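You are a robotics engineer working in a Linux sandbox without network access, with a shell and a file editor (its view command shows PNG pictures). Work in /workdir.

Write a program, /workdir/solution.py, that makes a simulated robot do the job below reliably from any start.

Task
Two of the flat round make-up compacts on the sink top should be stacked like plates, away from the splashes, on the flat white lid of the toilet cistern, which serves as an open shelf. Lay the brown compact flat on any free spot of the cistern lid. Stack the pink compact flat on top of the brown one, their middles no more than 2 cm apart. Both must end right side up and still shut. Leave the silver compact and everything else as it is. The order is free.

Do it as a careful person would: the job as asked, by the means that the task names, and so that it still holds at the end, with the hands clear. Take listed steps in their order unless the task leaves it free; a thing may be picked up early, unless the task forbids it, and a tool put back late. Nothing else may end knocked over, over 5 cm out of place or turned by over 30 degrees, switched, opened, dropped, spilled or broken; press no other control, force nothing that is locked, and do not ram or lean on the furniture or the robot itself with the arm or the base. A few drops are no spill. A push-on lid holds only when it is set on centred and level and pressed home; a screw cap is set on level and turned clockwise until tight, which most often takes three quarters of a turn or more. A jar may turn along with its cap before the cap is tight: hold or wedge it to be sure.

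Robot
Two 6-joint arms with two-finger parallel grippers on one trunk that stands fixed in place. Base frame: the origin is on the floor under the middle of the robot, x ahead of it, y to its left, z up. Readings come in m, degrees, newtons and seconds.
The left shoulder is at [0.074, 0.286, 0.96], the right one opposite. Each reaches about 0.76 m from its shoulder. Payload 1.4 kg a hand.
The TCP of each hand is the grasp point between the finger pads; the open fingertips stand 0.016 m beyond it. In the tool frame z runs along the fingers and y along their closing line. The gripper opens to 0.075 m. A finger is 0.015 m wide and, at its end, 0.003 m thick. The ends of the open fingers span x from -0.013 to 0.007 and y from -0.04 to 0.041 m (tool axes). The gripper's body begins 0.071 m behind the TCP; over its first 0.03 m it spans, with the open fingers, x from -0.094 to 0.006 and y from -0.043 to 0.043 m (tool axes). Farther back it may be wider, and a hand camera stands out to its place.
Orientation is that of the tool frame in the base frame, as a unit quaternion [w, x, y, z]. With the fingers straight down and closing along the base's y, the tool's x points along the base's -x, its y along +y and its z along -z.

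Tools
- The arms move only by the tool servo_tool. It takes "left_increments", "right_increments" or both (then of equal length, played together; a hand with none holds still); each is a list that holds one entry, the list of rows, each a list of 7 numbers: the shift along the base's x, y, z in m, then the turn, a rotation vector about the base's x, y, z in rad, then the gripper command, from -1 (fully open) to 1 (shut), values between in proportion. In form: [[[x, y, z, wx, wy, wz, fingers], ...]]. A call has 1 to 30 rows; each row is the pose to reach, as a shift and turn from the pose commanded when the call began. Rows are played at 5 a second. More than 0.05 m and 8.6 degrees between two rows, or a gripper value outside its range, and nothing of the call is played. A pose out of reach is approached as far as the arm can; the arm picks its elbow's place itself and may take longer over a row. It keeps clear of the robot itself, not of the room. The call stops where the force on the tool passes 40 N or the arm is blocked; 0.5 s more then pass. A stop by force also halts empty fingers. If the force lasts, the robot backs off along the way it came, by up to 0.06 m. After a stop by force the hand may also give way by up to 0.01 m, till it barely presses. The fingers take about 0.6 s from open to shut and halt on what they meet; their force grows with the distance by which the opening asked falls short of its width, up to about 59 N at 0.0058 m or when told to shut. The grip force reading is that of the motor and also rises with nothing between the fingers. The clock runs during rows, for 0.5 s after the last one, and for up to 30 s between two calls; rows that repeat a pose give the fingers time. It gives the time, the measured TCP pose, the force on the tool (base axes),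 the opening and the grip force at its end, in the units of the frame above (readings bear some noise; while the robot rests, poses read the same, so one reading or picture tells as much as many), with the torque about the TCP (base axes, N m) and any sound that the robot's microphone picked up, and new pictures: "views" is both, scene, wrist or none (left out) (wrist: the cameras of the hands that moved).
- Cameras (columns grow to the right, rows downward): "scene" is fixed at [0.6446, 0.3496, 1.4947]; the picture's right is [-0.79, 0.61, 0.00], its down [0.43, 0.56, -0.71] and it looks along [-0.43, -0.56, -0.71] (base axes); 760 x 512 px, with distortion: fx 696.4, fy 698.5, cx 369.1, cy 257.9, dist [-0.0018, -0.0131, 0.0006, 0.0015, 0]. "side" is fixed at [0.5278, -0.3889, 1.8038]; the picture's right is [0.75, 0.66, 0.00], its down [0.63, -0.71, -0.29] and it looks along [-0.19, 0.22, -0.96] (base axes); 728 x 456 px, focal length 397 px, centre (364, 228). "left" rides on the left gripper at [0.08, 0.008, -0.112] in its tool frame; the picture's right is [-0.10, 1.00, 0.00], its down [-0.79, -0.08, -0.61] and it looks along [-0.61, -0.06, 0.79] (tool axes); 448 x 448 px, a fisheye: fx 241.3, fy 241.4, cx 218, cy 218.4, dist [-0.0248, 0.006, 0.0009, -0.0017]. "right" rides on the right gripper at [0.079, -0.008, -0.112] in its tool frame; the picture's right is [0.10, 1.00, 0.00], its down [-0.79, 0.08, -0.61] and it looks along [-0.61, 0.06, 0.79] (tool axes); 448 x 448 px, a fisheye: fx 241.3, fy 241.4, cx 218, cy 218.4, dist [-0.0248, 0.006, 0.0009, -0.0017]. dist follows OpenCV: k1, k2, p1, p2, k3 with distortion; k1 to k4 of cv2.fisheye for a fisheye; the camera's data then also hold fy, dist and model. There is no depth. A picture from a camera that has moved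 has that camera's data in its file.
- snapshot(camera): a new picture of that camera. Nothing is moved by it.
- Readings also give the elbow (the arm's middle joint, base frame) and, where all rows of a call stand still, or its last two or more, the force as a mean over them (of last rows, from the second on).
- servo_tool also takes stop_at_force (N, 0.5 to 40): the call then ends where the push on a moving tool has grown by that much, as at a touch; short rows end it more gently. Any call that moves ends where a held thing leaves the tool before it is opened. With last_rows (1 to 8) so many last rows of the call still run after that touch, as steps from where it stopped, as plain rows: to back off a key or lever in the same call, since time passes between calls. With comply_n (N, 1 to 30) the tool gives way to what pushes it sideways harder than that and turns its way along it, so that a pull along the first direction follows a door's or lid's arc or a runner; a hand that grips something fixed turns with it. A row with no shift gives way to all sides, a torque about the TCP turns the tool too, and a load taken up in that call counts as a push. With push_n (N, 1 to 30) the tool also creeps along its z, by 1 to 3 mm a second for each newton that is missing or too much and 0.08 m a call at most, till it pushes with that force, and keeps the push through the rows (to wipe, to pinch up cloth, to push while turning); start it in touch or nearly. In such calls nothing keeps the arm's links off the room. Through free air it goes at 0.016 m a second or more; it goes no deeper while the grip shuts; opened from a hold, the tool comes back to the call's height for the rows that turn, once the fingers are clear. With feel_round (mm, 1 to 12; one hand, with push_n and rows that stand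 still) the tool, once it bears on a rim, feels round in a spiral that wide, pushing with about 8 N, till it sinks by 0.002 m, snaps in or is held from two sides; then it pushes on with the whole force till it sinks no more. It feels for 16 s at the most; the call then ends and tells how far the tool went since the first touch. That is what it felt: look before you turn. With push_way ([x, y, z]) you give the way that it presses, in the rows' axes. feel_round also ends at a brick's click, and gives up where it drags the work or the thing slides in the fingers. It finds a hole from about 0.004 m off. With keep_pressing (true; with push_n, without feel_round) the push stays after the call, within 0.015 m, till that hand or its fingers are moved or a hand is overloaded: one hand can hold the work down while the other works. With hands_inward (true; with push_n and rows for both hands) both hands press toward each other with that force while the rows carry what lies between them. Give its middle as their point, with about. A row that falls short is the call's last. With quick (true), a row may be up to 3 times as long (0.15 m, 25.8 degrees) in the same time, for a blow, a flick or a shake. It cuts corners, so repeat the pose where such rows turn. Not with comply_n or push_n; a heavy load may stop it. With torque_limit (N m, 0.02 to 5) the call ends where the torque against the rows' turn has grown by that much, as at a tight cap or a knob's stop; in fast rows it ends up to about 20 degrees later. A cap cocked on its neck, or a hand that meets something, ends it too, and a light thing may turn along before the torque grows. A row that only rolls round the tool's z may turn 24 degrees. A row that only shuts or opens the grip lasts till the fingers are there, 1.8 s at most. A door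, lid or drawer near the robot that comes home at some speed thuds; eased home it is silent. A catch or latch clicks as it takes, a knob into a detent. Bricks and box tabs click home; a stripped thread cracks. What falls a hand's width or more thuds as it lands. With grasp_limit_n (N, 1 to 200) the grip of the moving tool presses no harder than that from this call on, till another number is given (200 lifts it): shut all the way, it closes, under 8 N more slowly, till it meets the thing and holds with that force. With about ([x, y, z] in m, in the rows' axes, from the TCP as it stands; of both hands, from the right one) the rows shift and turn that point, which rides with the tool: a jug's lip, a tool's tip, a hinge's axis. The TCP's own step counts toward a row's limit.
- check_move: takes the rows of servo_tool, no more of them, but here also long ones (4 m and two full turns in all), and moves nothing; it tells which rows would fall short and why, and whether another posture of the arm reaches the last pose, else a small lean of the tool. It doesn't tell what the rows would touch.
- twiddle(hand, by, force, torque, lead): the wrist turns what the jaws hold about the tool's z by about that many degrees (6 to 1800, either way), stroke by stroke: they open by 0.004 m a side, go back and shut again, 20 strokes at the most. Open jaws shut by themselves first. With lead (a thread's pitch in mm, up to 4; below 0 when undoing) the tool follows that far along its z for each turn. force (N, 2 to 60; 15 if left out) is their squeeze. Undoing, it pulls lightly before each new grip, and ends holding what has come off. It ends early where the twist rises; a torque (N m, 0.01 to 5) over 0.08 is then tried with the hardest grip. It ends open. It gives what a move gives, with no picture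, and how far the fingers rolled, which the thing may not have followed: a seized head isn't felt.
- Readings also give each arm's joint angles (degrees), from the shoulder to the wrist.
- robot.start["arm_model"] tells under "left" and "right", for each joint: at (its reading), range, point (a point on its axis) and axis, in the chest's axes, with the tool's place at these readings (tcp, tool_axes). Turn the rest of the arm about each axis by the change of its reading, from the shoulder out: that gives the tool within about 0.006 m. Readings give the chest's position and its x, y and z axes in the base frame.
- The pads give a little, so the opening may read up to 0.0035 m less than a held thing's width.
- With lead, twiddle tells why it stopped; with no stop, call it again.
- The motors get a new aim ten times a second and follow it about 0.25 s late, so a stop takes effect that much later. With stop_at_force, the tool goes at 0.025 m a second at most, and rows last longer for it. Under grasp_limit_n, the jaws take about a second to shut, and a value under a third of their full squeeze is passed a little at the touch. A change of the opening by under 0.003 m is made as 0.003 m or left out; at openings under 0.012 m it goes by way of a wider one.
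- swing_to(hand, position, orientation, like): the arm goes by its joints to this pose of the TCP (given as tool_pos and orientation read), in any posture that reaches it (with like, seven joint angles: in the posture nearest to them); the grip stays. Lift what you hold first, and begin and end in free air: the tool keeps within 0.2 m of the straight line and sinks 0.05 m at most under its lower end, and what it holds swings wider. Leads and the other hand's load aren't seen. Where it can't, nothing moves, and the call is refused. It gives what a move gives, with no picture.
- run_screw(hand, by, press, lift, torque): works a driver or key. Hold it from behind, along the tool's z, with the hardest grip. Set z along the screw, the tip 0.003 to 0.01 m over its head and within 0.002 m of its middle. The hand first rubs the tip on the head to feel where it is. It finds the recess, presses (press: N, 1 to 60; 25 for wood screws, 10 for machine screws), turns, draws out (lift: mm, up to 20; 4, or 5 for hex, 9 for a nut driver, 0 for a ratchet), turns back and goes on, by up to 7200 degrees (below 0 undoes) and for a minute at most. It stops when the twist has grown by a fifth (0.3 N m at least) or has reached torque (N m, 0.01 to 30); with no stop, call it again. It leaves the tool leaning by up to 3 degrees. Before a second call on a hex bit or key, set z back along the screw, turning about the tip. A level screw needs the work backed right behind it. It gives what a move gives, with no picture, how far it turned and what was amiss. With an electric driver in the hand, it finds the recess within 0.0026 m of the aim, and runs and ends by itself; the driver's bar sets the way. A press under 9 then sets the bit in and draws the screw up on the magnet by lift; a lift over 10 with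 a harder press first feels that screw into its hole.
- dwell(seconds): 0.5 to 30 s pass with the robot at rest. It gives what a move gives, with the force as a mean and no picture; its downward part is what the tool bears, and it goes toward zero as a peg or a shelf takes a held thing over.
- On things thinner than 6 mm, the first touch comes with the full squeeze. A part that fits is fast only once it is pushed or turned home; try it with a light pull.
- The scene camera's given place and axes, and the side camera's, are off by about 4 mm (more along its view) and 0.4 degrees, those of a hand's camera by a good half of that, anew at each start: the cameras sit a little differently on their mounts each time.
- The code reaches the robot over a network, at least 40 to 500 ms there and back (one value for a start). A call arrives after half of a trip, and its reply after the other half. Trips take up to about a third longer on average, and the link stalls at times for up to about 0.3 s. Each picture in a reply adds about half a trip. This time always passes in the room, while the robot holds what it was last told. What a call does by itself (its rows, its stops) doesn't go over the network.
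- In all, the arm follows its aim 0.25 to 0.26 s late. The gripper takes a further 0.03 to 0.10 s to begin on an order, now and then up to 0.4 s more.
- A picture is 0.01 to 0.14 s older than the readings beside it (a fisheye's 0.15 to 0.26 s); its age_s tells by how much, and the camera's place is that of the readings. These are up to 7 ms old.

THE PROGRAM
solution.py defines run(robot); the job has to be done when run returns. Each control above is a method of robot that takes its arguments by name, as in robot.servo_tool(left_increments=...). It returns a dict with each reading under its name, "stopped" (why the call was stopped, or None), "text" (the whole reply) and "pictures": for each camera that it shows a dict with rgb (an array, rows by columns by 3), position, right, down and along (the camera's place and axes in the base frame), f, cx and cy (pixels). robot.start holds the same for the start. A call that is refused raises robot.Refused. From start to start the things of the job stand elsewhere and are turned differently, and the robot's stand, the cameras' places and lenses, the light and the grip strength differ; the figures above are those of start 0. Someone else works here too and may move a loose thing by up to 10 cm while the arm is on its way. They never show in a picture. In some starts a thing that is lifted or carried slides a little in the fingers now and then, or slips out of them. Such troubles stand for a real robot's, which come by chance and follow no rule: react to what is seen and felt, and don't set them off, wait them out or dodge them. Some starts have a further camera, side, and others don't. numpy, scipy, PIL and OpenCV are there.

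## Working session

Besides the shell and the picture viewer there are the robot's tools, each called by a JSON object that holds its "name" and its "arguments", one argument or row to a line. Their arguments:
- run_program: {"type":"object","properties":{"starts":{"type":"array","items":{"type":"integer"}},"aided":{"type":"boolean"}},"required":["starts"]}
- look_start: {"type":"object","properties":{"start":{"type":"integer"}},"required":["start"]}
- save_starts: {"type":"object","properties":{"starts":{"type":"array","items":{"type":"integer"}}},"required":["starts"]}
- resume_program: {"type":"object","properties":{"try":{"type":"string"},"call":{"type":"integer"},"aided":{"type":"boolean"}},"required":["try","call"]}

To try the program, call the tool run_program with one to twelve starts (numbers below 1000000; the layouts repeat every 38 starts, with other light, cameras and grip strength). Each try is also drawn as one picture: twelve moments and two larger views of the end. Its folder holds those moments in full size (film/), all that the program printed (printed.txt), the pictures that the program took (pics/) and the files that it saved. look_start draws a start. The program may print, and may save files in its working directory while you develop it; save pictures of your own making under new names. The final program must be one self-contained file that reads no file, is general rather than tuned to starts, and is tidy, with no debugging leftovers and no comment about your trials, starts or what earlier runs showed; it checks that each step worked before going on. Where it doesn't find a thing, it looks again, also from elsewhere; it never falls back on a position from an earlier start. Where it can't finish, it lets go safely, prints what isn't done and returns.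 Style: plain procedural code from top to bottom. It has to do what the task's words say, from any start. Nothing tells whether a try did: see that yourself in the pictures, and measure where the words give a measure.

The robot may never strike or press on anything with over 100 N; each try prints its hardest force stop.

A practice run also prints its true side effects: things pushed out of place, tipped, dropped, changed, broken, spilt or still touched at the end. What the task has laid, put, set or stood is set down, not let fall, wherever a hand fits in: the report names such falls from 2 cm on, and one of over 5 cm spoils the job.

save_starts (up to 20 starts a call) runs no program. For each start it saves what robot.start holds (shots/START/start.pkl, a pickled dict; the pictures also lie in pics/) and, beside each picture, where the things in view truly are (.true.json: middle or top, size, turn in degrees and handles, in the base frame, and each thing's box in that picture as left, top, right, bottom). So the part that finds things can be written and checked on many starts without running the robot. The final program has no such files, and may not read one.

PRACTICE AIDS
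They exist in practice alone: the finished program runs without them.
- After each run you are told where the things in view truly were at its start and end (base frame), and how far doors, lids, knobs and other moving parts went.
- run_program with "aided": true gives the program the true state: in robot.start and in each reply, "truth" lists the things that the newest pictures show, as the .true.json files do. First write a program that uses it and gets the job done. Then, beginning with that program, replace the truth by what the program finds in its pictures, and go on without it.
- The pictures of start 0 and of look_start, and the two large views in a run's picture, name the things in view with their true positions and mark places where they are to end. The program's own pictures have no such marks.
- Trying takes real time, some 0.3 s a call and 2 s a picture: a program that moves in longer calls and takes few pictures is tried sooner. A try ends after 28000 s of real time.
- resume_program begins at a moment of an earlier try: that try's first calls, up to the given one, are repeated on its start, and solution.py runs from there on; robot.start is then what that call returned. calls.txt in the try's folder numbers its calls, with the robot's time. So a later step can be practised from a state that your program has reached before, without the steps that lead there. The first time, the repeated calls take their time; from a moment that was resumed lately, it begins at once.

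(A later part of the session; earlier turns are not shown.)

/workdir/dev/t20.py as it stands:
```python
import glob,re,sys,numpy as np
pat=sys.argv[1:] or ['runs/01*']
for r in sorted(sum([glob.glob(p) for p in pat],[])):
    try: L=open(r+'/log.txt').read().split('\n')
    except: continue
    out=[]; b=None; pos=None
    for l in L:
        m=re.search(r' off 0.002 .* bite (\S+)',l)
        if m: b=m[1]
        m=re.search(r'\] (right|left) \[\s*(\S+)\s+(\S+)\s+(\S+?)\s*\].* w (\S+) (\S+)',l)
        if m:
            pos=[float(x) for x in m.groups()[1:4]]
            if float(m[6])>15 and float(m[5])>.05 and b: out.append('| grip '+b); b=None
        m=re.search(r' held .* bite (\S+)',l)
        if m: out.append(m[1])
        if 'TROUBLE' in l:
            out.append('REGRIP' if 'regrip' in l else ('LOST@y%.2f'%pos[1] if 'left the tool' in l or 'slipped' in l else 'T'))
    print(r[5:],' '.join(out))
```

View /workdir/runs/014_start34/film.png

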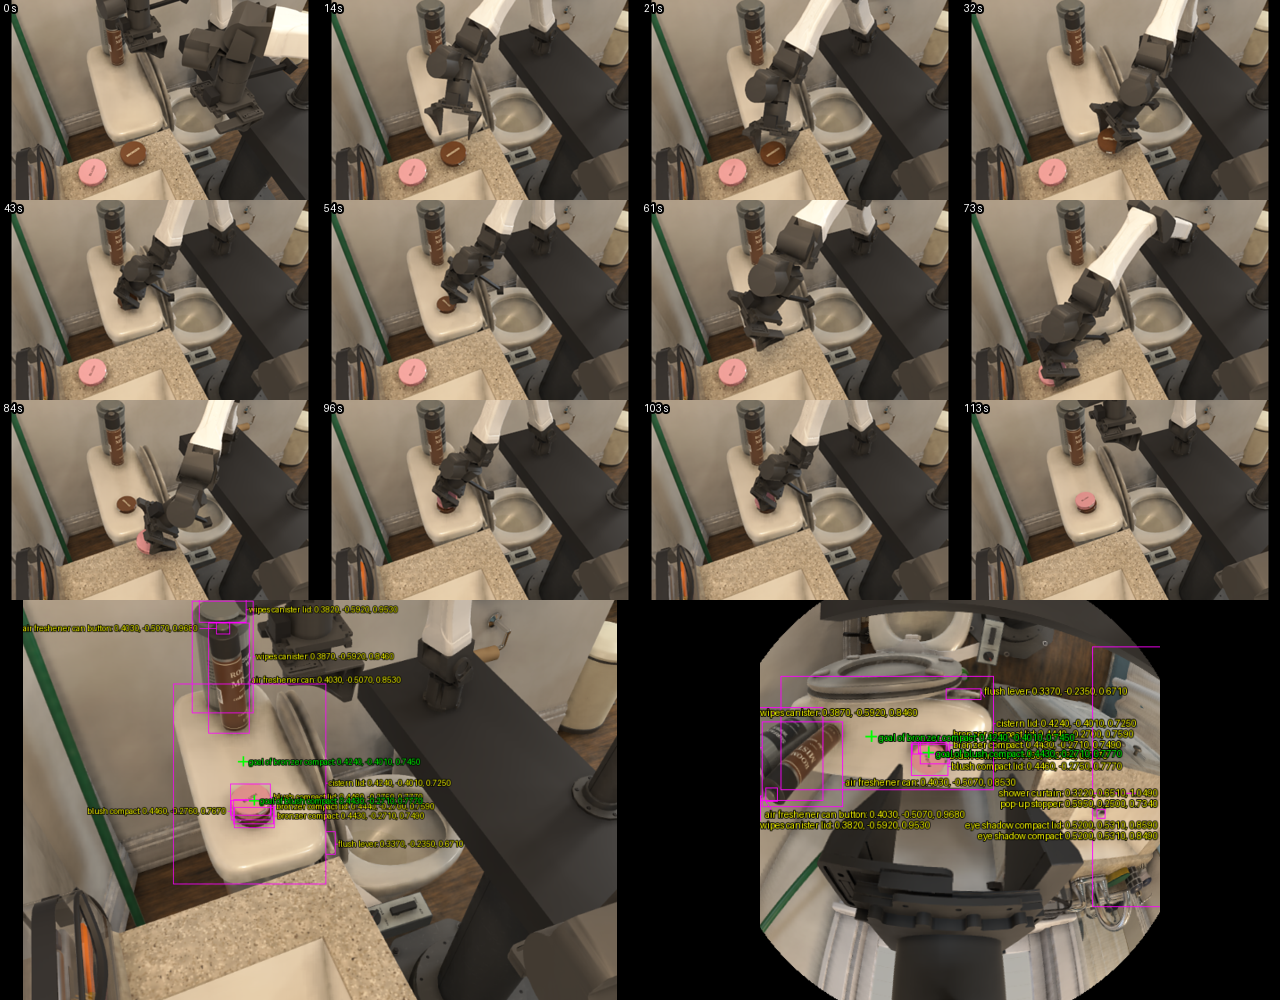

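{"name": "run_program", "arguments": {
  "starts": [29,30,32,35,36,37,2,4]
}}

```text
start 29: the program ran to its end; ended at 130 s after 64 calls; force stops 0; side effects: none; picture: runs/015_start29/film.png
truly, at the start (base frame, m): bronzer compact middle [0.531, 0.006, 0.849], turned -112.0 degrees; cistern lid top [0.474, -0.401, 0.745], turned -94.0 degrees; blush compact middle [0.643, -0.022, 0.849], turned 99.0 degrees; air freshener can button middle [0.453, -0.507, 0.968], slid to -0.0 (shut 0.0, open 0.004); air freshener can middle [0.453, -0.507, 0.853], turned -135.0 degrees; wipes canister lid middle [0.432, -0.592, 0.953], turned to -0.0 degrees (shut 0.0, open 120.0); cistern lid middle [0.474, -0.401, 0.725], turned -94.0 degrees; flush lever middle [0.387, -0.235, 0.671], turned to -0.0 degrees (shut 0.0, open 28.0); wipes canister middle [0.437, -0.592, 0.846], turned -120.0 degrees; shower curtain middle [0.372, 0.651, 1.049], its own corners [[0.069, 0.652, 0.171], [0.705, 0.637, 0.171], [0.68, 0.677, 1.93], [0.1, 0.717, 1.93]], 3% lying open; bronzer compact lid middle [0.531, 0.006, 0.859], turned to -0.0 degrees (shut 0.0, open 115.0); toilet lid middle [0.338, -0.403, 0.627], turned to 97.5 degrees (shut 0.0, open 98.0); toilet seat middle [0.319, -0.402, 0.626], turned to 97.0 degrees (shut 0.0, open 97.0); eye shadow compact lid middle [0.616, 0.51, 0.859], turned to -0.0 degrees (shut 0.0, open 115.0); eye shadow compact middle [0.616, 0.51, 0.849], turned -90.0 degrees; pop-up stopper middle [0.645, 0.25, 0.734], slid to 0.0 (shut 0.0, open 0.012)
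truly, at the end (base frame, m): bronzer compact middle [0.482, -0.278, 0.749], turned -164.0 degrees; cistern lid top [0.474, -0.401, 0.745], turned -94.0 degrees; blush compact middle [0.483, -0.28, 0.767], turned 40.0 degrees; blush compact lid middle [0.484, -0.28, 0.777], turned to -0.0 degrees (shut 0.0, open 115.0); air freshener can button middle [0.453, -0.507, 0.968], slid to -0.0 (shut 0.0, open 0.004); bronzer compact lid middle [0.482, -0.277, 0.759], turned to -0.0 degrees (shut 0.0, open 115.0); air freshener can middle [0.453, -0.507, 0.853], turned -135.0 degrees; shower curtain middle [0.372, 0.651, 1.049], its own corners [[0.069, 0.652, 0.171], [0.705, 0.637, 0.171], [0.68, 0.677, 1.93], [0.1, 0.717, 1.93]], 3% lying open; flush lever middle [0.387, -0.235, 0.671], turned to -0.0 degrees (shut 0.0, open 28.0); wipes canister lid middle [0.432, -0.592, 0.953], turned to -0.0 degrees (shut 0.0, open 120.0); cistern lid middle [0.474, -0.401, 0.725], turned -94.0 degrees; wipes canister middle [0.437, -0.592, 0.846], turned -120.0 degrees; eye shadow compact lid middle [0.616, 0.51, 0.859], turned to -0.0 degrees (shut 0.0, open 115.0); eye shadow compact middle [0.616, 0.51, 0.849], turned -90.0 degrees; toilet lid middle [0.338, -0.403, 0.627], turned to 97.5 degrees (shut 0.0, open 98.0); toilet seat middle [0.319, -0.402, 0.626], turned to 97.0 degrees (shut 0.0, open 97.0)
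truly, parts that move: air freshener can button slides from 0 (shut) to 4 (open) mm: -0 at the start, -0 to -0 on the way, -0 at the end; wipes canister lid turns from 0 (shut) to 120 (open) degrees: -0 at the start, -0 to -0 on the way, -0 at the end; flush lever turns from 0 (shut) to 28 (open) degrees: -0 at the start, -0 to -0 on the way, -0 at the end; bronzer compact lid turns from 0 (shut) to 115 (open) degrees: -0 at the start, -0 to -0 on the way, -0 at the end; toilet lid turns from 0 (shut) to 98 (open) degrees: 97.5 at the start, 97.5 to 97.5 on the way, 97.5 at the end; toilet seat turns from 0 (shut) to 97 (open) degrees: 97 at the start, 97 to 97 on the way, 97 at the end; eye shadow compact lid turns from 0 (shut) to 115 (open) degrees: -0 at the start, -0 to -0 on the way, -0 at the end; pop-up stopper slides from 0 (shut) to 12 (open) mm: 0 at the start, 0 to 0 on the way, 0 at the end
Done: the brown compact lies on the cistern lid with the pink one on top.

start 30: the program ran to its end; ended at 72 s after 50 calls; force stops 0; side effects: compact4 on the floor; compact4 was dropped, not set down; picture: runs/015_start30/film.png
truly, at the start (base frame, m): bronzer compact middle [0.399, 0.003, 0.849], turned -110.0 degrees; cistern lid top [0.374, -0.401, 0.745], turned -94.0 degrees; blush compact middle [0.552, -0.018, 0.849], turned 38.0 degrees; eye shadow compact lid middle [0.427, 0.51, 0.859], turned to -0.0 degrees (shut 0.0, open 115.0); eye shadow compact middle [0.427, 0.51, 0.849], turned -90.0 degrees; air freshener can button middle [0.353, -0.507, 0.968], slid to -0.0 (shut 0.0, open 0.004); shower curtain middle [0.272, 0.652, 1.049], its own corners [[-0.031, 0.652, 0.171], [0.605, 0.637, 0.171], [0.58, 0.677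, 1.93], [0.0, 0.717, 1.93]], 3% lying open; air freshener can middle [0.353, -0.507, 0.853], turned -135.0 degrees; wipes canister lid middle [0.332, -0.592, 0.953], turned to -0.0 degrees (shut 0.0, open 120.0); cistern lid middle [0.374, -0.401, 0.725], turned -94.0 degrees; bronzer compact lid middle [0.399, 0.003, 0.859], turned to -0.0 degrees (shut 0.0, open 115.0); flush lever middle [0.287, -0.235, 0.671], turned to -0.0 degrees (shut 0.0, open 28.0); wipes canister middle [0.338, -0.592, 0.846], turned -120.0 degrees; pop-up stopper middle [0.545, 0.25, 0.734], slid to 0.0 (shut 0.0, open 0.012); blush compact lid middle [0.552, -0.018, 0.859], turned to -0.0 degrees (shut 0.0, open 115.0); toilet lid middle [0.238, -0.403, 0.627], turned to 97.5 degrees (shut 0.0, open 98.0)
truly, at the end (base frame, m): bronzer compact middle [0.692, -0.146, 0.015], turned -73.0 degrees; cistern lid top [0.374, -0.401, 0.745], turned -94.0 degrees; blush compact middle [0.552, -0.018, 0.849], turned 38.0 degrees; air freshener can button middle [0.353, -0.507, 0.968], slid to -0.0 (shut 0.0, open 0.004); eye shadow compact lid middle [0.427, 0.51, 0.859], turned to -0.0 degrees (shut 0.0, open 115.0); eye shadow compact middle [0.427, 0.51, 0.849], turned -90.0 degrees; air freshener can middle [0.353, -0.507, 0.853], turned -135.0 degrees; shower curtain middle [0.272, 0.652, 1.049], its own corners [[-0.031, 0.652, 0.171], [0.605, 0.637, 0.171], [0.58, 0.677, 1.93], [0.0, 0.717, 1.93]], 3% lying open; wipes canister lid middle [0.332, -0.592, 0.953], turned to -0.0 degrees (shut 0.0, open 120.0); cistern lid middle [0.374, -0.401, 0.725], turned -94.0 degrees; flush lever middle [0.287, -0.235, 0.671], turned to -0.0 degrees (shut 0.0, open 28.0); blush compact lid middle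 [0.552, -0.018, 0.859], turned to -0.0 degrees (shut 0.0, open 115.0); wipes canister middle [0.338, -0.592, 0.846], turned -120.0 degrees; pop-up stopper middle [0.545, 0.25, 0.734], slid to 0.0 (shut 0.0, open 0.012)
truly, parts that move: eye shadow compact lid turns from 0 (shut) to 115 (open) degrees: -0 at the start, -0 to -0 on the way, -0 at the end; air freshener can button slides from 0 (shut) to 4 (open) mm: -0 at the start, -0 to -0 on the way, -0 at the end; wipes canister lid turns from 0 (shut) to 120 (open) degrees: -0 at the start, -0 to -0 on the way, -0 at the end; bronzer compact lid turns from 0 (shut) to 115 (open) degrees: -0 at the start, -0 to -0 on the way, 0 at the end; flush lever turns from 0 (shut) to 28 (open) degrees: -0 at the start, -0 to -0 on the way, -0 at the end; pop-up stopper slides from 0 (shut) to 12 (open) mm: 0 at the start, 0 to 0 on the way, 0 at the end; blush compact lid turns from 0 (shut) to 115 (open) degrees: -0 at the start, -0 to -0 on the way, -0 at the end; toilet lid turns from 0 (shut) to 98 (open) degrees: 97.5 at the start, 97.5 to 97.5 on the way, 97.5 at the end
Trouble: the right arm stopped: stopped in row 7 (right hand): the held thing left the tool; the commanded pose is now the measured one.
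Trouble: the brown compact wasn't found.
Trouble: the brown compact wasn't found.
Not done: the brown compact isn't seen laid on the cistern lid, and the pink one isn't stacked on it.

start 32: the program ran to its end; ended at 135 s after 63 calls; force stops 0; side effects: none; picture: runs/015_start32/film.png
truly, at the start (base frame, m): bronzer compact middle [0.432, -0.075, 0.849], turned -98.0 degrees; cistern lid top [0.374, -0.451, 0.745], turned -94.0 degrees; blush compact middle [0.576, -0.041, 0.849], turned -147.0 degrees; bronzer compact lid middle [0.432, -0.075, 0.859], turned to -0.0 degrees (shut 0.0, open 115.0); air freshener can button middle [0.353, -0.557, 0.968], slid to -0.0 (shut 0.0, open 0.004); air freshener can middle [0.353, -0.557, 0.853], turned -135.0 degrees; flush lever middle [0.287, -0.285, 0.671], turned to -0.0 degrees (shut 0.0, open 28.0); blush compact lid middle [0.576, -0.041, 0.859], turned to -0.0 degrees (shut 0.0, open 115.0); cistern lid middle [0.374, -0.451, 0.725], turned -94.0 degrees; wipes canister lid middle [0.332, -0.642, 0.953], turned to -0.0 degrees (shut 0.0, open 120.0); wipes canister middle [0.338, -0.642, 0.846], turned -120.0 degrees; toilet lid middle [0.238, -0.453, 0.627], turned to 97.5 degrees (shut 0.0, open 98.0); pop-up stopper middle [0.545, 0.2, 0.734], slid to 0.0 (shut 0.0, open 0.012); toilet seat middle [0.219, -0.452, 0.626], turned to 97.0 degrees (shut 0.0, open 97.0); small hairbrush middle [0.679, -0.033, 0.901], turned -97.0 degrees; travel spray middle [0.675, -0.027, 0.876], turned -94.0 degrees
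truly, at the end (base frame, m): bronzer compact middle [0.404, -0.328, 0.749], turned -161.0 degrees; cistern lid top [0.374, -0.451, 0.745], turned -94.0 degrees; blush compact middle [0.405, -0.329, 0.767], turned -167.0 degrees; blush compact lid middle [0.405, -0.329, 0.776], turned to -0.0 degrees (shut 0.0, open 115.0); eye shadow compact lid middle [0.47, 0.43, 0.859], turned to -0.0 degrees (shut 0.0, open 115.0); eye shadow compact middle [0.47, 0.43, 0.849], turned -90.0 degrees; bronzer compact lid middle [0.404, -0.328, 0.758], turned to -0.0 degrees (shut 0.0, open 115.0); shower curtain middle [0.272, 0.602, 1.049], its own corners [[-0.031, 0.602, 0.171], [0.605, 0.587, 0.171], [0.58, 0.627, 1.93], [0.0, 0.667, 1.93]], 3% lying open; air freshener can button middle [0.353, -0.557, 0.968], slid to -0.0 (shut 0.0, open 0.004); flush lever middle [0.287, -0.285, 0.671], turned to -0.0 degrees (shut 0.0, open 28.0); air freshener can middle [0.353, -0.557, 0.853], turned -135.0 degrees; cistern lid middle [0.374, -0.451, 0.725], turned -94.0 degrees; pop-up stopper middle [0.545, 0.2, 0.734], slid to 0.0 (shut 0.0, open 0.012); wipes canister lid middle [0.332, -0.642, 0.953], turned to -0.0 degrees (shut 0.0, open 120.0); clear toiletry case lid middle [0.695, -0.026, 0.967], turned to -0.0 degrees (shut 0.0, open 95.0); travel spray middle [0.675, -0.027, 0.876], turned -94.0 degrees
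truly, parts that move: bronzer compact lid turns from 0 (shut) to 115 (open) degrees: -0 at the start, -0 to -0 on the way, -0 at the end; air freshener can button slides from 0 (shut) to 4 (open) mm: -0 at the start, -0 to -0 on the way, -0 at the end; flush lever turns from 0 (shut) to 28 (open) degrees: -0 at the start, -0 to -0 on the way, -0 at the end; blush compact lid turns from 0 (shut) to 115 (open) degrees: -0 at the start, -0 to 0.1 on the way, -0 at the end; wipes canister lid turns from 0 (shut) to 120 (open) degrees: -0 at the start, -0 to -0 on the way, -0 at the end; toilet lid turns from 0 (shut) to 98 (open) degrees: 97.5 at the start, 97.5 to 97.5 on the way, 97.5 at the end; pop-up stopper slides from 0 (shut) to 12 (open) mm: 0 at the start, 0 to 0 on the way, 0 at the end; toilet seat turns from 0 (shut) to 97 (open) degrees: 97 at the start, 97 to 97 on the way, 97 at the end
Done: the brown compact lies on the cistern lid with the pink one on top.

start 35: the program ran to its end; ended at 109 s after 68 calls; force stops 0; side effects: none; picture: runs/015_start35/film.png
truly, at the start (base frame, m): bronzer compact middle [0.385, -0.024, 0.849], turned -76.0 degrees; cistern lid top [0.374, -0.401, 0.745], turned -94.0 degrees; blush compact middle [0.496, -0.012, 0.849], turned -87.0 degrees; air freshener can button middle [0.353, -0.507, 0.968], slid to -0.0 (shut 0.0, open 0.004); air freshener can middle [0.353, -0.507, 0.853], turned -135.0 degrees; wipes canister lid middle [0.332, -0.592, 0.953], turned to -0.0 degrees (shut 0.0, open 120.0); cistern lid middle [0.374, -0.401, 0.725], turned -94.0 degrees; wipes canister middle [0.337, -0.592, 0.846], turned -120.0 degrees; eye shadow compact lid middle [0.47, 0.537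, 0.859], turned to -0.0 degrees (shut 0.0, open 115.0); eye shadow compact middle [0.47, 0.537, 0.849], turned -90.0 degrees; bronzer compact lid middle [0.385, -0.024, 0.859], turned to -0.0 degrees (shut 0.0, open 115.0); flush lever middle [0.287, -0.235, 0.671], turned to -0.0 degrees (shut 0.0, open 28.0); shower curtain middle [0.272, 0.651, 1.049], its own corners [[-0.031, 0.652, 0.171], [0.605, 0.637, 0.171], [0.58, 0.677, 1.93], [0.0, 0.717, 1.93]], 3% lying open; pop-up stopper middle [0.545, 0.25, 0.734], slid to 0.0 (shut 0.0, open 0.012); blush compact lid middle [0.496, -0.012, 0.859], turned to -0.0 degrees (shut 0.0, open 115.0); toilet lid middle [0.238, -0.403, 0.627], turned to 97.5 degrees (shut 0.0, open 98.0)
truly, at the end (base frame, m): bronzer compact middle [0.379, -0.274, 0.749], turned -145.0 degrees; cistern lid top [0.374, -0.401, 0.745], turned -94.0 degrees; blush compact middle [0.379, -0.276, 0.767], turned -153.0 degrees; blush compact lid middle [0.379, -0.276, 0.777], turned to -0.0 degrees (shut 0.0, open 115.0); bronzer compact lid middle [0.379, -0.274, 0.759], turned to -0.0 degrees (shut 0.0, open 115.0); air freshener can button middle [0.353, -0.507, 0.968], slid to -0.0 (shut 0.0, open 0.004); air freshener can middle [0.353, -0.507, 0.853], turned -135.0 degrees; eye shadow compact lid middle [0.47, 0.537, 0.859], turned to -0.0 degrees (shut 0.0, open 115.0); shower curtain middle [0.272, 0.651, 1.049], its own corners [[-0.031, 0.652, 0.171], [0.605, 0.637, 0.171], [0.58, 0.677, 1.93], [0.0, 0.717, 1.93]], 3% lying open; eye shadow compact middle [0.47, 0.537, 0.849], turned -90.0 degrees; flush lever middle [0.287, -0.235, 0.671], turned to -0.0 degrees (shut 0.0, open 28.0); cistern lid middle [0.374, -0.401, 0.725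], turned -94.0 degrees; wipes canister lid middle [0.332, -0.592, 0.953], turned to -0.0 degrees (shut 0.0, open 120.0); pop-up stopper middle [0.545, 0.25, 0.734], slid to 0.0 (shut 0.0, open 0.012); wipes canister middle [0.337, -0.592, 0.846], turned -120.0 degrees
truly, parts that move: air freshener can button slides from 0 (shut) to 4 (open) mm: -0 at the start, -0 to -0 on the way, -0 at the end; wipes canister lid turns from 0 (shut) to 120 (open) degrees: -0 at the start, -0 to -0 on the way, -0 at the end; eye shadow compact lid turns from 0 (shut) to 115 (open) degrees: -0 at the start, -0 to -0 on the way, -0 at the end; bronzer compact lid turns from 0 (shut) to 115 (open) degrees: -0 at the start, -0 to -0 on the way, -0 at the end; flush lever turns from 0 (shut) to 28 (open) degrees: -0 at the start, -0 to -0 on the way, -0 at the end; pop-up stopper slides from 0 (shut) to 12 (open) mm: 0 at the start, 0 to 0 on the way, 0 at the end; blush compact lid turns from 0 (shut) to 115 (open) degrees: -0 at the start, -0 to -0 on the way, -0 at the end; toilet lid turns from 0 (shut) to 98 (open) degrees: 97.5 at the start, 97.5 to 97.5 on the way, 97.5 at the end
Done: the brown compact lies on the cistern lid with the pink one on top.

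start 36: the program ran to its end; ended at 108 s after 64 calls; force stops 0; side effects: none; picture: runs/015_start36/film.png
truly, at the start (base frame, m): bronzer compact middle [0.374, -0.007, 0.849], turned 38.0 degrees; cistern lid top [0.374, -0.401, 0.745], turned -94.0 degrees; blush compact middle [0.568, -0.005, 0.849], turned 8.0 degrees; air freshener can button middle [0.353, -0.507, 0.968], slid to -0.0 (shut 0.0, open 0.004); shower curtain middle [0.272, 0.652, 1.049], its own corners [[-0.031, 0.652, 0.171], [0.605, 0.637, 0.171], [0.58, 0.677, 1.93], [0.0, 0.717, 1.93]], 3% lying open; air freshener can middle [0.353, -0.507, 0.853], turned -135.0 degrees; eye shadow compact lid middle [0.521, 0.51, 0.859], turned to -0.0 degrees (shut 0.0, open 115.0); eye shadow compact middle [0.521, 0.51, 0.849], turned -90.0 degrees; wipes canister lid middle [0.332, -0.592, 0.953], turned to -0.0 degrees (shut 0.0, open 120.0); bronzer compact lid middle [0.374, -0.007, 0.859], turned to -0.0 degrees (shut 0.0, open 115.0); cistern lid middle [0.374, -0.401, 0.725], turned -94.0 degrees; flush lever middle [0.287, -0.235, 0.671], turned to -0.0 degrees (shut 0.0, open 28.0); wipes canister middle [0.338, -0.592, 0.846], turned -120.0 degrees; shower liner middle [0.237, 0.774, 1.089], its own corners [[-0.109, 0.784, 0.252], [0.522, 0.82, 0.25], [0.55, 0.777, 1.93], [-0.07, 0.733, 1.93]], 4% lying open; pop-up stopper middle [0.545, 0.25, 0.734], slid to 0.0 (shut 0.0, open 0.012); toilet lid middle [0.238, -0.403, 0.627], turned to 97.5 degrees (shut 0.0, open 98.0)
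truly, at the end (base frame, m): bronzer compact middle [0.383, -0.277, 0.749], turned 13.0 degrees; cistern lid top [0.374, -0.401, 0.745], turned -94.0 degrees; blush compact middle [0.384, -0.281, 0.767], turned -78.0 degrees; blush compact lid middle [0.384, -0.281, 0.777], turned to -0.0 degrees (shut 0.0, open 115.0); bronzer compact lid middle [0.383, -0.277, 0.759], turned to -0.0 degrees (shut 0.0, open 115.0); air freshener can button middle [0.353, -0.507, 0.968], slid to -0.0 (shut 0.0, open 0.004); shower curtain middle [0.272, 0.652, 1.049], its own corners [[-0.031, 0.652, 0.171], [0.605, 0.637, 0.171], [0.58, 0.677, 1.93], [0.0, 0.717, 1.93]], 3% lying open; air freshener can middle [0.353, -0.507, 0.853], turned -135.0 degrees; eye shadow compact lid middle [0.521, 0.51, 0.859], turned to -0.0 degrees (shut 0.0, open 115.0); eye shadow compact middle [0.521, 0.51, 0.849], turned -90.0 degrees; flush lever middle [0.287, -0.235, 0.671], turned to -0.0 degrees (shut 0.0, open 28.0); cistern lid middle [0.374, -0.401, 0.725], turned -94.0 degrees; wipes canister lid middle [0.332, -0.592, 0.953], turned to -0.0 degrees (shut 0.0, open 120.0); pop-up stopper middle [0.545, 0.25, 0.734], slid to 0.0 (shut 0.0, open 0.012); wipes canister middle [0.338, -0.592, 0.846], turned -120.0 degrees
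truly, parts that move: air freshener can button slides from 0 (shut) to 4 (open) mm: -0 at the start, -0 to -0 on the way, -0 at the end; eye shadow compact lid turns from 0 (shut) to 115 (open) degrees: -0 at the start, -0 to -0 on the way, -0 at the end; wipes canister lid turns from 0 (shut) to 120 (open) degrees: -0 at the start, -0 to -0 on the way, -0 at the end; bronzer compact lid turns from 0 (shut) to 115 (open) degrees: -0 at the start, -0 to -0 on the way, -0 at the end; flush lever turns from 0 (shut) to 28 (open) degrees: -0 at the start, -0 to -0 on the way, -0 at the end; pop-up stopper slides from 0 (shut) to 12 (open) mm: 0 at the start, 0 to 0 on the way, 0 at the end; toilet lid turns from 0 (shut) to 98 (open) degrees: 97.5 at the start, 97.5 to 97.5 on the way, 97.5 at the end; toilet seat turns from 0 (shut) to 97 (open) degrees: 97 at the start, 97 to 97 on the way, 97 at the end
Done: the brown compact lies on the cistern lid with the pink one on top.

start 37: the program ran to its end; ended at 110 s after 56 calls; force stops 0; side effects: none; picture: runs/015_start37/film.png
truly, at the start (base frame, m): bronzer compact middle [0.439, 0.001, 0.849], turned -31.0 degrees; cistern lid top [0.374, -0.401, 0.745], turned -94.0 degrees; blush compact middle [0.569, -0.006, 0.849], turned 31.0 degrees; shower curtain middle [0.272, 0.651, 1.049], its own corners [[-0.031, 0.652, 0.171], [0.605, 0.637, 0.171], [0.58, 0.677, 1.93], [0.0, 0.717, 1.93]], 3% lying open; air freshener can button middle [0.353, -0.507, 0.968], slid to -0.0 (shut 0.0, open 0.004); eye shadow compact lid middle [0.526, 0.51, 0.859], turned to -0.0 degrees (shut 0.0, open 115.0); eye shadow compact middle [0.526, 0.51, 0.849], turned -90.0 degrees; bronzer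 compact lid middle [0.439, 0.0, 0.859], turned to -0.0 degrees (shut 0.0, open 115.0); air freshener can middle [0.353, -0.507, 0.853], turned -135.0 degrees; cistern lid middle [0.374, -0.401, 0.725], turned -94.0 degrees; flush lever middle [0.287, -0.235, 0.671], turned to -0.0 degrees (shut 0.0, open 28.0); wipes canister lid middle [0.332, -0.592, 0.953], turned to -0.0 degrees (shut 0.0, open 120.0); blush compact lid middle [0.569, -0.007, 0.859], turned to -0.0 degrees (shut 0.0, open 115.0); wipes canister middle [0.337, -0.592, 0.846], turned -120.0 degrees; pop-up stopper middle [0.545, 0.25, 0.734], slid to 0.0 (shut 0.0, open 0.012); soap dispenser pump middle [0.706, 0.462, 1.002], slid to -0.0 (shut 0.0, open 0.014)
truly, at the end (base frame, m): bronzer compact middle [0.373, -0.278, 0.75], turned -102.0 degrees; cistern lid top [0.374, -0.401, 0.745], turned -94.0 degrees; blush compact middle [0.375, -0.281, 0.768], turned 8.0 degrees; blush compact lid middle [0.375, -0.281, 0.777], turned to -0.0 degrees (shut 0.0, open 115.0); bronzer compact lid middle [0.373, -0.277, 0.759], turned to -0.0 degrees (shut 0.0, open 115.0); air freshener can button middle [0.353, -0.507, 0.968], slid to -0.0 (shut 0.0, open 0.004); air freshener can middle [0.353, -0.507, 0.853], turned -135.0 degrees; shower curtain middle [0.272, 0.651, 1.049], its own corners [[-0.031, 0.652, 0.171], [0.605, 0.637, 0.171], [0.58, 0.677, 1.93], [0.0, 0.717, 1.93]], 3% lying open; cistern lid middle [0.374, -0.401, 0.725], turned -94.0 degrees; flush lever middle [0.287, -0.235, 0.671], turned to -0.0 degrees (shut 0.0, open 28.0); eye shadow compact lid middle [0.526, 0.51, 0.859], turned to -0.0 degrees (shut 0.0, open 115.0); eye shadow compact middle [0.526, 0.51, 0.849], turned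 -90.0 degrees; wipes canister lid middle [0.332, -0.592, 0.953], turned to -0.0 degrees (shut 0.0, open 120.0); pop-up stopper middle [0.545, 0.25, 0.734], slid to 0.0 (shut 0.0, open 0.012); wipes canister middle [0.337, -0.592, 0.846], turned -120.0 degrees
truly, parts that move: air freshener can button slides from 0 (shut) to 4 (open) mm: -0 at the start, -0 to -0 on the way, -0 at the end; eye shadow compact lid turns from 0 (shut) to 115 (open) degrees: -0 at the start, -0 to -0 on the way, -0 at the end; bronzer compact lid turns from 0 (shut) to 115 (open) degrees: -0 at the start, -0 to -0 on the way, -0 at the end; flush lever turns from 0 (shut) to 28 (open) degrees: -0 at the start, -0 to -0 on the way, -0 at the end; wipes canister lid turns from 0 (shut) to 120 (open) degrees: -0 at the start, -0 to -0 on the way, -0 at the end; blush compact lid turns from 0 (shut) to 115 (open) degrees: -0 at the start, -0 to 0.1 on the way, -0 at the end; pop-up stopper slides from 0 (shut) to 12 (open) mm: 0 at the start, 0 to 0 on the way, 0 at the end; soap dispenser pump slides from 0 (shut) to 14 (open) mm: -0 at the start, -0 to -0 on the way, -0 at the end
Done: the brown compact lies on the cistern lid with the pink one on top.

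start 2: the program ran to its end; ended at 150 s after 97 calls; force stops 0; side effects: none; picture: runs/015_start2/film.png
truly, at the start (base frame, m): bronzer compact middle [0.444, -0.033, 0.849], turned 95.0 degrees; cistern lid top [0.424, -0.401, 0.745], turned -94.0 degrees; blush compact middle [0.651, -0.035, 0.849], turned -81.0 degrees; shower curtain middle [0.322, 0.651, 1.049], its own corners [[0.019, 0.652, 0.171], [0.655, 0.637, 0.171], [0.63, 0.677, 1.93], [0.05, 0.717, 1.93]], 3% lying open; eye shadow compact lid middle [0.497, 0.51, 0.859], turned to -0.0 degrees (shut 0.0, open 115.0); air freshener can button middle [0.403, -0.507, 0.968], slid to -0.0 (shut 0.0, open 0.004); eye shadow compact middle [0.497, 0.51, 0.849], turned -90.0 degrees; bronzer compact lid middle [0.444, -0.033, 0.859], turned to -0.0 degrees (shut 0.0, open 115.0); air freshener can middle [0.403, -0.507, 0.853], turned -135.0 degrees; flush lever middle [0.337, -0.235, 0.671], turned to -0.0 degrees (shut 0.0, open 28.0); cistern lid middle [0.424, -0.401, 0.725], turned -94.0 degrees; wipes canister lid middle [0.382, -0.592, 0.953], turned to -0.0 degrees (shut 0.0, open 120.0); wipes canister middle [0.387, -0.592, 0.846], turned -120.0 degrees; shower liner middle [0.287, 0.774, 1.089], its own corners [[-0.059, 0.784, 0.252], [0.573, 0.82, 0.25], [0.6, 0.777, 1.93], [-0.02, 0.733, 1.93]], 4% lying open; toilet lid middle [0.288, -0.403, 0.627], turned to 97.5 degrees (shut 0.0, open 98.0); toilet seat middle [0.269, -0.402, 0.626], turned to 97.0 degrees (shut 0.0, open 97.0)
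truly, at the end (base frame, m): bronzer compact middle [0.444, -0.289, 0.749], turned 41.0 degrees; cistern lid top [0.424, -0.401, 0.745], turned -94.0 degrees; blush compact middle [0.447, -0.291, 0.767], turned -124.0 degrees; air freshener can button middle [0.403, -0.507, 0.968], slid to -0.0 (shut 0.0, open 0.004); blush compact lid middle [0.447, -0.291, 0.777], turned to -0.0 degrees (shut 0.0, open 115.0); bronzer compact lid middle [0.445, -0.29, 0.759], turned to -0.0 degrees (shut 0.0, open 115.0); shower curtain middle [0.322, 0.651, 1.049], its own corners [[0.019, 0.652, 0.171], [0.655, 0.637, 0.171], [0.63, 0.677, 1.93], [0.05, 0.717, 1.93]], 3% lying open; eye shadow compact lid middle [0.497, 0.51, 0.859], turned to -0.0 degrees (shut 0.0, open 115.0); air freshener can middle [0.403, -0.507, 0.853], turned -135.0 degrees; eye shadow compact middle [0.497, 0.51, 0.849], turned -90.0 degrees; flush lever middle [0.337, -0.235, 0.671], turned to -0.0 degrees (shut 0.0, open 28.0); cistern lid middle [0.424, -0.401, 0.725], turned -94.0 degrees; wipes canister lid middle [0.382, -0.592, 0.953], turned to -0.0 degrees (shut 0.0, open 120.0); wipes canister middle [0.387, -0.592, 0.846], turned -120.0 degrees; pop-up stopper middle [0.595, 0.25, 0.734], slid to 0.0 (shut 0.0, open 0.012); toilet lid middle [0.288, -0.403, 0.627], turned to 97.5 degrees (shut 0.0, open 98.0)
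truly, parts that move: eye shadow compact lid turns from 0 (shut) to 115 (open) degrees: -0 at the start, -0 to -0 on the way, -0 at the end; air freshener can button slides from 0 (shut) to 4 (open) mm: -0 at the start, -0 to -0 on the way, -0 at the end; bronzer compact lid turns from 0 (shut) to 115 (open) degrees: -0 at the start, -0 to -0 on the way, -0 at the end; flush lever turns from 0 (shut) to 28 (open) degrees: -0 at the start, -0 to -0 on the way, -0 at the end; wipes canister lid turns from 0 (shut) to 120 (open) degrees: -0 at the start, -0 to -0 on the way, -0 at the end; toilet lid turns from 0 (shut) to 98 (open) degrees: 97.5 at the start, 97.5 to 97.5 on the way, 97.5 at the end; toilet seat turns from 0 (shut) to 97 (open) degrees: 97 at the start, 97 to 97 on the way, 97 at the end; blush compact lid turns from 0 (shut) to 115 (open) degrees: -0 at the start, -0 to -0 on the way, -0 at the end
Done: the brown compact lies on the cistern lid with the pink one on top.

start 4: the program ran to its end; ended at 156 s after 95 calls; force stops 0; side effects: none; picture: runs/015_start4/film.png
truly, at the start (base frame, m): bronzer compact middle [0.48, 0.026, 0.849], turned -65.0 degrees; cistern lid top [0.474, -0.351, 0.745], turned -94.0 degrees; blush compact middle [0.703, 0.053, 0.849], turned -6.0 degrees; shower curtain middle [0.372, 0.701, 1.049], its own corners [[0.069, 0.702, 0.171], [0.705, 0.687, 0.171], [0.68, 0.727, 1.93], [0.1, 0.767, 1.93]], 3% lying open; bronzer compact lid middle [0.48, 0.026, 0.859], turned to -0.0 degrees (shut 0.0, open 115.0); air freshener can button middle [0.453, -0.457, 0.968], slid to -0.0 (shut 0.0, open 0.004); flush lever middle [0.387, -0.185, 0.671], turned to -0.0 degrees (shut 0.0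, open 28.0); air freshener can middle [0.453, -0.457, 0.853], turned -135.0 degrees; cistern lid middle [0.474, -0.351, 0.725], turned -94.0 degrees; eye shadow compact lid middle [0.635, 0.56, 0.859], turned to -0.0 degrees (shut 0.0, open 115.0); shower liner middle [0.337, 0.824, 1.089], its own corners [[-0.009, 0.834, 0.252], [0.623, 0.87, 0.25], [0.65, 0.827, 1.93], [0.03, 0.783, 1.93]], 4% lying open; eye shadow compact middle [0.635, 0.56, 0.849], turned -90.0 degrees; wipes canister lid middle [0.432, -0.542, 0.953], turned to -0.0 degrees (shut 0.0, open 120.0); toilet seat middle [0.319, -0.352, 0.626], turned to 97.0 degrees (shut 0.0, open 97.0); toilet lid middle [0.338, -0.353, 0.627], turned to 97.5 degrees (shut 0.0, open 98.0); wipes canister middle [0.437, -0.542, 0.846], turned -120.0 degrees
truly, at the end (base frame, m): bronzer compact middle [0.494, -0.218, 0.749], turned -133.0 degrees; cistern lid top [0.474, -0.351, 0.745], turned -94.0 degrees; blush compact middle [0.492, -0.224, 0.767], turned -76.0 degrees; air freshener can button middle [0.453, -0.457, 0.968], slid to -0.0 (shut 0.0, open 0.004); blush compact lid middle [0.492, -0.224, 0.777], turned to -0.0 degrees (shut 0.0, open 115.0); air freshener can middle [0.453, -0.457, 0.853], turned -135.0 degrees; bronzer compact lid middle [0.494, -0.218, 0.759], turned to -0.0 degrees (shut 0.0, open 115.0); wipes canister lid middle [0.432, -0.542, 0.953], turned to -0.0 degrees (shut 0.0, open 120.0); flush lever middle [0.387, -0.185, 0.671], turned to -0.0 degrees (shut 0.0, open 28.0); cistern lid middle [0.474, -0.351, 0.725], turned -94.0 degrees; wipes canister middle [0.437, -0.542, 0.846], turned -120.0 degrees; shower curtain middle [0.372, 0.701, 1.049], its own corners [[0.069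, 0.702, 0.171], [0.705, 0.687, 0.171], [0.68, 0.727, 1.93], [0.1, 0.767, 1.93]], 3% lying open; toilet lid middle [0.338, -0.353, 0.627], turned to 97.5 degrees (shut 0.0, open 98.0); toilet seat middle [0.319, -0.352, 0.626], turned to 97.0 degrees (shut 0.0, open 97.0)
truly, parts that move: bronzer compact lid turns from 0 (shut) to 115 (open) degrees: -0 at the start, -0 to -0 on the way, -0 at the end; air freshener can button slides from 0 (shut) to 4 (open) mm: -0 at the start, -0 to -0 on the way, -0 at the end; flush lever turns from 0 (shut) to 28 (open) degrees: -0 at the start, -0 to -0 on the way, -0 at the end; eye shadow compact lid turns from 0 (shut) to 115 (open) degrees: -0 at the start, -0 to -0 on the way, -0 at the end; wipes canister lid turns from 0 (shut) to 120 (open) degrees: -0 at the start, -0 to -0 on the way, -0 at the end; toilet seat turns from 0 (shut) to 97 (open) degrees: 97 at the start, 97 to 97 on the way, 97 at the end; toilet lid turns from 0 (shut) to 98 (open) degrees: 97.5 at the start, 97.5 to 97.5 on the way, 97.5 at the end; blush compact lid turns from 0 (shut) to 115 (open) degrees: -0 at the start, -0 to -0 on the way, -0 at the end
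Done: the brown compact lies on the cistern lid with the pink one on top.
```

```bash
cd /workdir && python3 dev/u.py runs/015*; python3 dev/t20.py 'runs/015*'; sed -n 3,45p runs/015_start30/log.txt
```

```text
015_start2 Fmax 10 
   brown d[0, 17, 21] plan[35.0, 44.0] t96.0 11.0 MOVED [0.0642 0.014 0.0009] 
   brown d[2, 2, 0] plan[35.0, 44.0] t96.0 o13.8 h13.7 h13.8 h13.3 
   pink d[-1, 10, 24] plan[25.0, 44.0] t96.0 o11.5 o11.6 h12.3 h12.3 h12.3 S2 h12.3 S6 D3 F14 
   pink d[-1, 2, 5] plan[-22.8193, 44.0] t60.0 o10.2 o13.5 h12.9 h12.5 S8 h13.5 S2 D3 F4
015_start29 Fmax 9 
   brown d[9, 19, 17] plan[25.0, 44.0] t69.0 o11.6 h12.5 h11.3 h12.2 
   pink d[2, 20, 20] plan[25.0, 44.0] t102.0 65.7 MOVED [-0.0678 0.0166 -0.0058] 
   pink d[4, 6, 7] plan[30.0, 44.0] t102.0 o11.5 h10.8 h10.4 h10.1 S4 h10.1 S4 D2 F1
015_start30 Fmax 13 
   brown d[-2, -6, 16] plan[25.0, 44.0] t69.0 o10.7 o13.3 h12.6 h13.6 33.1 TROUBLE the right arm stopped: stopped in row 7 (right hand): the held 52.8 TROUBLE the brown compact wasn't found 67.3 TROUBLE the brown compact wasn't found
015_start32 Fmax 9 
   brown d[4, 9, 6] plan[30.0, 44.0] t81.0 15.0 MOVED [-0.0669 0.0161 -0.0004] 
   brown d[4, 3, 2] plan[35.0, 44.0] t81.0 o12.2 h11.9 h12.3 h10.0 
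   pink d[2, 3, 9] plan[-10.0, 44.0] t33.0 o13.7 h14.9 h13.8 h13.7 S2 h14.0 S3 D1 F4
015_start35 Fmax 7 
   brown d[10, -11, -10] plan[40.0, 44.0] t102.0 o10.4 o9.1 o11.0 o9.9 h9.4 h9.8 h10.9 
   pink d[-3, 1, -7] plan[35.0, 44.0] t93.0 o12.2 h11.2 h11.6 h10.7 S2 h11.1 S1 D2 F4
015_start36 Fmax 9 
   brown d[7, 12, 5] plan[-5.0, 44.0] t39.0 o13.3 h11.7 h11.0 h10.9 
   pink d[8, 9, 3] plan[55.0, 44.0] t9.0 o9.6 o11.1 o12.6 h11.7 h13.4 h13.7 S1 h12.5 S2 D2 F3
015_start37 Fmax 13 
   brown d[16, 7, 2] plan[40.0, 44.0] t153.0 o11.9 h11.8 h11.7 h11.2 
   pink d[7, 4, 5] plan[-10.0, 44.0] t33.0 o13.6 h13.4 h12.0 h13.5 S5 h12.6 S2 D1 F4
015_start4 Fmax 14 
   brown d[4, 10, 3] plan[40.0, 44.0] t114.0 o12.3 h11.9 h12.0 h11.8 
   pink L d[-3, 3, -15] plan[-30.0, 54.0] t174.0 o3.6 o9.9 o10.2 o11.8 h12.1 h11.9 
   pink d[3, 1, 15] plan[50.0, 44.0] t3.0 o11.6 h11.1 h10.2 h12.3 S4 h11.1 S3 D3 F5
015_start2 | grip 13.8 13.7 13.8 13.3 | grip 11.6 12.3 12.3 12.3 12.3 | grip 13.5 12.9 12.5 13.5
015_start29 | grip 11.6 12.5 11.3 12.2 | grip 11.5 10.8 10.4 10.1 10.1
015_start30 | grip 13.3 12.6 13.6 LOST@y-0.12 T T
015_start32 | grip 12.2 11.9 12.3 10.0 | grip 13.7 14.9 13.8 13.7 14.0
015_start35 | grip 9.9 9.4 9.8 10.9 | grip 12.2 11.2 11.6 10.7 11.1
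015_start36 | grip 13.3 11.7 11.0 10.9 | grip 12.6 11.7 13.4 13.7 12.5
015_start37 | grip 11.9 11.8 11.7 11.2 | grip 13.6 13.4 12.0 13.5 12.6
015_start4 | grip 12.3 11.9 12.0 11.8 | grip 11.8 12.1 11.9 | grip 11.6 11.1 10.2 12.3 11.1
   2.8   [1] left [0.2772 0.3129 1.0339] F [4.1 0.3 2.8] w 0.0751 0.1 
   3.8   [2] right [ 0.3036 -0.2293  1.0329] F [-4.3 -3.2 -3.5] w 0.0751 0.0 
   3.8 advance brown [0.4058 0.0157 0.8288] right [0. 0.]
   6.6   [3] right [ 0.3251 -0.0236  0.9632] F [ 1.1 -0.6  0.8] w 0.0751 0.1 
   8.0   [4] right [ 0.3221 -0.0213  0.9322] F [ 0.3 -0.1  2.2] w 0.0751 0.0 
   8.8   [5] right [ 0.3221 -0.0213  0.9321] F [0.3 0.1 2.2] w 0.0751 0.0 
   8.8 look brown [0.404  0.0099 0.8445] [-0.4 -0.3] q 0.9 text 69.0 5
   8.8 off 0.12 [  4.5   5.7 -13.9] tips [72.5 71.8] bite -135.9
   8.8 plan [25. 44.] 0.0 text 69.0
  10.6   [6] right [ 0.3551 -0.0136  0.8993] F [-3.  -2.1  0. ] w 0.0751 0.0 
  11.3   [7] right [ 0.3552 -0.0135  0.8994] F [-3.5 -2.3 -0.8] w 0.0751 0.1 
  11.3 look brown [0.404  0.0079 0.8454] [-0.3  0. ] q 0.88 text 69.0 2
  11.3 off 0.06 [-4.4  0.3 -5.5] tips [38.4 37.5] bite -68.3
  13.0   [8] right [ 0.3819 -0.0027  0.8802] F [-2.7 -2.3 -0.2] w 0.0751 0.1 
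  13.8   [9] right [ 0.382  -0.0027  0.8802] F [-3.2 -2.5  0.1] w 0.0751 0.1 
  13.8 look brown [0.4032 0.0075 0.8459] [-0.2 -0.3] q 0.91 text 69.0 2
  13.8 off 0.025 [ 1.3 -0.3  0.2] tips [18.4 18. ] bite -18.8
  15.5   [10] right [0.3947 0.0042 0.8653] F [-4.2 -2.8  0.8] w 0.0751 0.0 
  16.6   [11] right [0.3964 0.0055 0.8643] F [-3.6 -3.9  1. ] w 0.0751 0.1 
  17.8   [12] right [0.3966 0.0055 0.8642] F [-2.5 -3.3  0.2] w 0.0751 0.1 
  18.6   [13] right [0.3967 0.0055 0.8642] F [-2.6 -3.6  0.8] w 0.0751 0.2 
  18.6 look brown [0.4004 0.0076 0.8466] [ 0.3 -0.2] q 0.8 text 66.0 8
  18.6 off 0.002 [ 4.7 -0.2  0. ] tips [1.4 1.5] bite 10.7
  20.1   [14] right [0.3958 0.0056 0.8644] F [-0.3  0.3  0.1] w 0.0751 0.0 
  21.3   [15] right [0.3953 0.0053 0.8644] F [1.7 1.2 0.1] w 0.0751 0.0 
  22.4   [16] right [0.395  0.0048 0.8643] F [ 1.1  1.  -0.5] w 0.0751 0.1 
  23.2   [17] right [0.395  0.0048 0.8643] F [ 1.6  1.1 -1.2] w 0.0751 0.1 
  23.2 look brown [0.4018 0.0084 0.8461] [-0.  -0.4] q 0.86 text 72.0 8
  23.2 off 0.002 [ 1.1 -0.4  0.5] tips [2.  1.9] bite 13.3
  25.7   [18] right [0.3944 0.0045 0.8645] F [0.9 1.8 0.3] w 0.0668 54.0 
  27.5   [19] right [ 0.3859 -0.0045  0.8853] F [-0.5  1.  -2.6] w 0.0668 54.3 
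  28.3   [20] right [ 0.386  -0.0044  0.8854] F [ 0.   0.7 -2.5] w 0.0668 53.6 
  28.3 look brown [ 0.3909 -0.0026  0.867 ] [2.7 2. ] q 0.89 text 66.0 2
  28.3 held [ 8.  -0.1 17.4] [43.9 -0.2] bite 12.6
  30.4   [21] right [ 0.3838 -0.0085  0.9084] F [-1.5 -3.9 -0.3] w 0.0668 53.9 
  31.1   [22] right [ 0.3838 -0.0084  0.9084] F [-2.7 -3.6 -1.2] w 0.0668 54.5 
  31.1 look brown [ 0.391  -0.008   0.8909] [-1.8 -1.4] q 0.89 text 42.0 2
  31.1 held [ 7.4  0.3 17.4] [43.5 -0.4] bite 13.6
  33.1   [23] right [ 0.381  -0.1227  0.9028] F [ 1.1  2.6 -0.5] w 0.0 41.5 stopped in row 7 (right hand): the held thing left the tool; the commanded pose is now the measured one
  33.1 TROUBLE the right arm stopped: stopped in row 7 (right hand): the held thing left the tool; the commanded pose is now the measured one
  33.9   [24] left [0.2761 0.3068 1.0342] F [2.8 0.7 1.5] w 0.0751 0.1 
  35.5   [25] right [ 0.3791 -0.1236  0.9373] F [ 0.8 -0.1 -2.4] w 0.0 41.3 
  37.8   [26] right [ 0.3793 -0.1238  0.9382] F [-0.2 -0.7 -2.5] w 0.0751 0.0 
```

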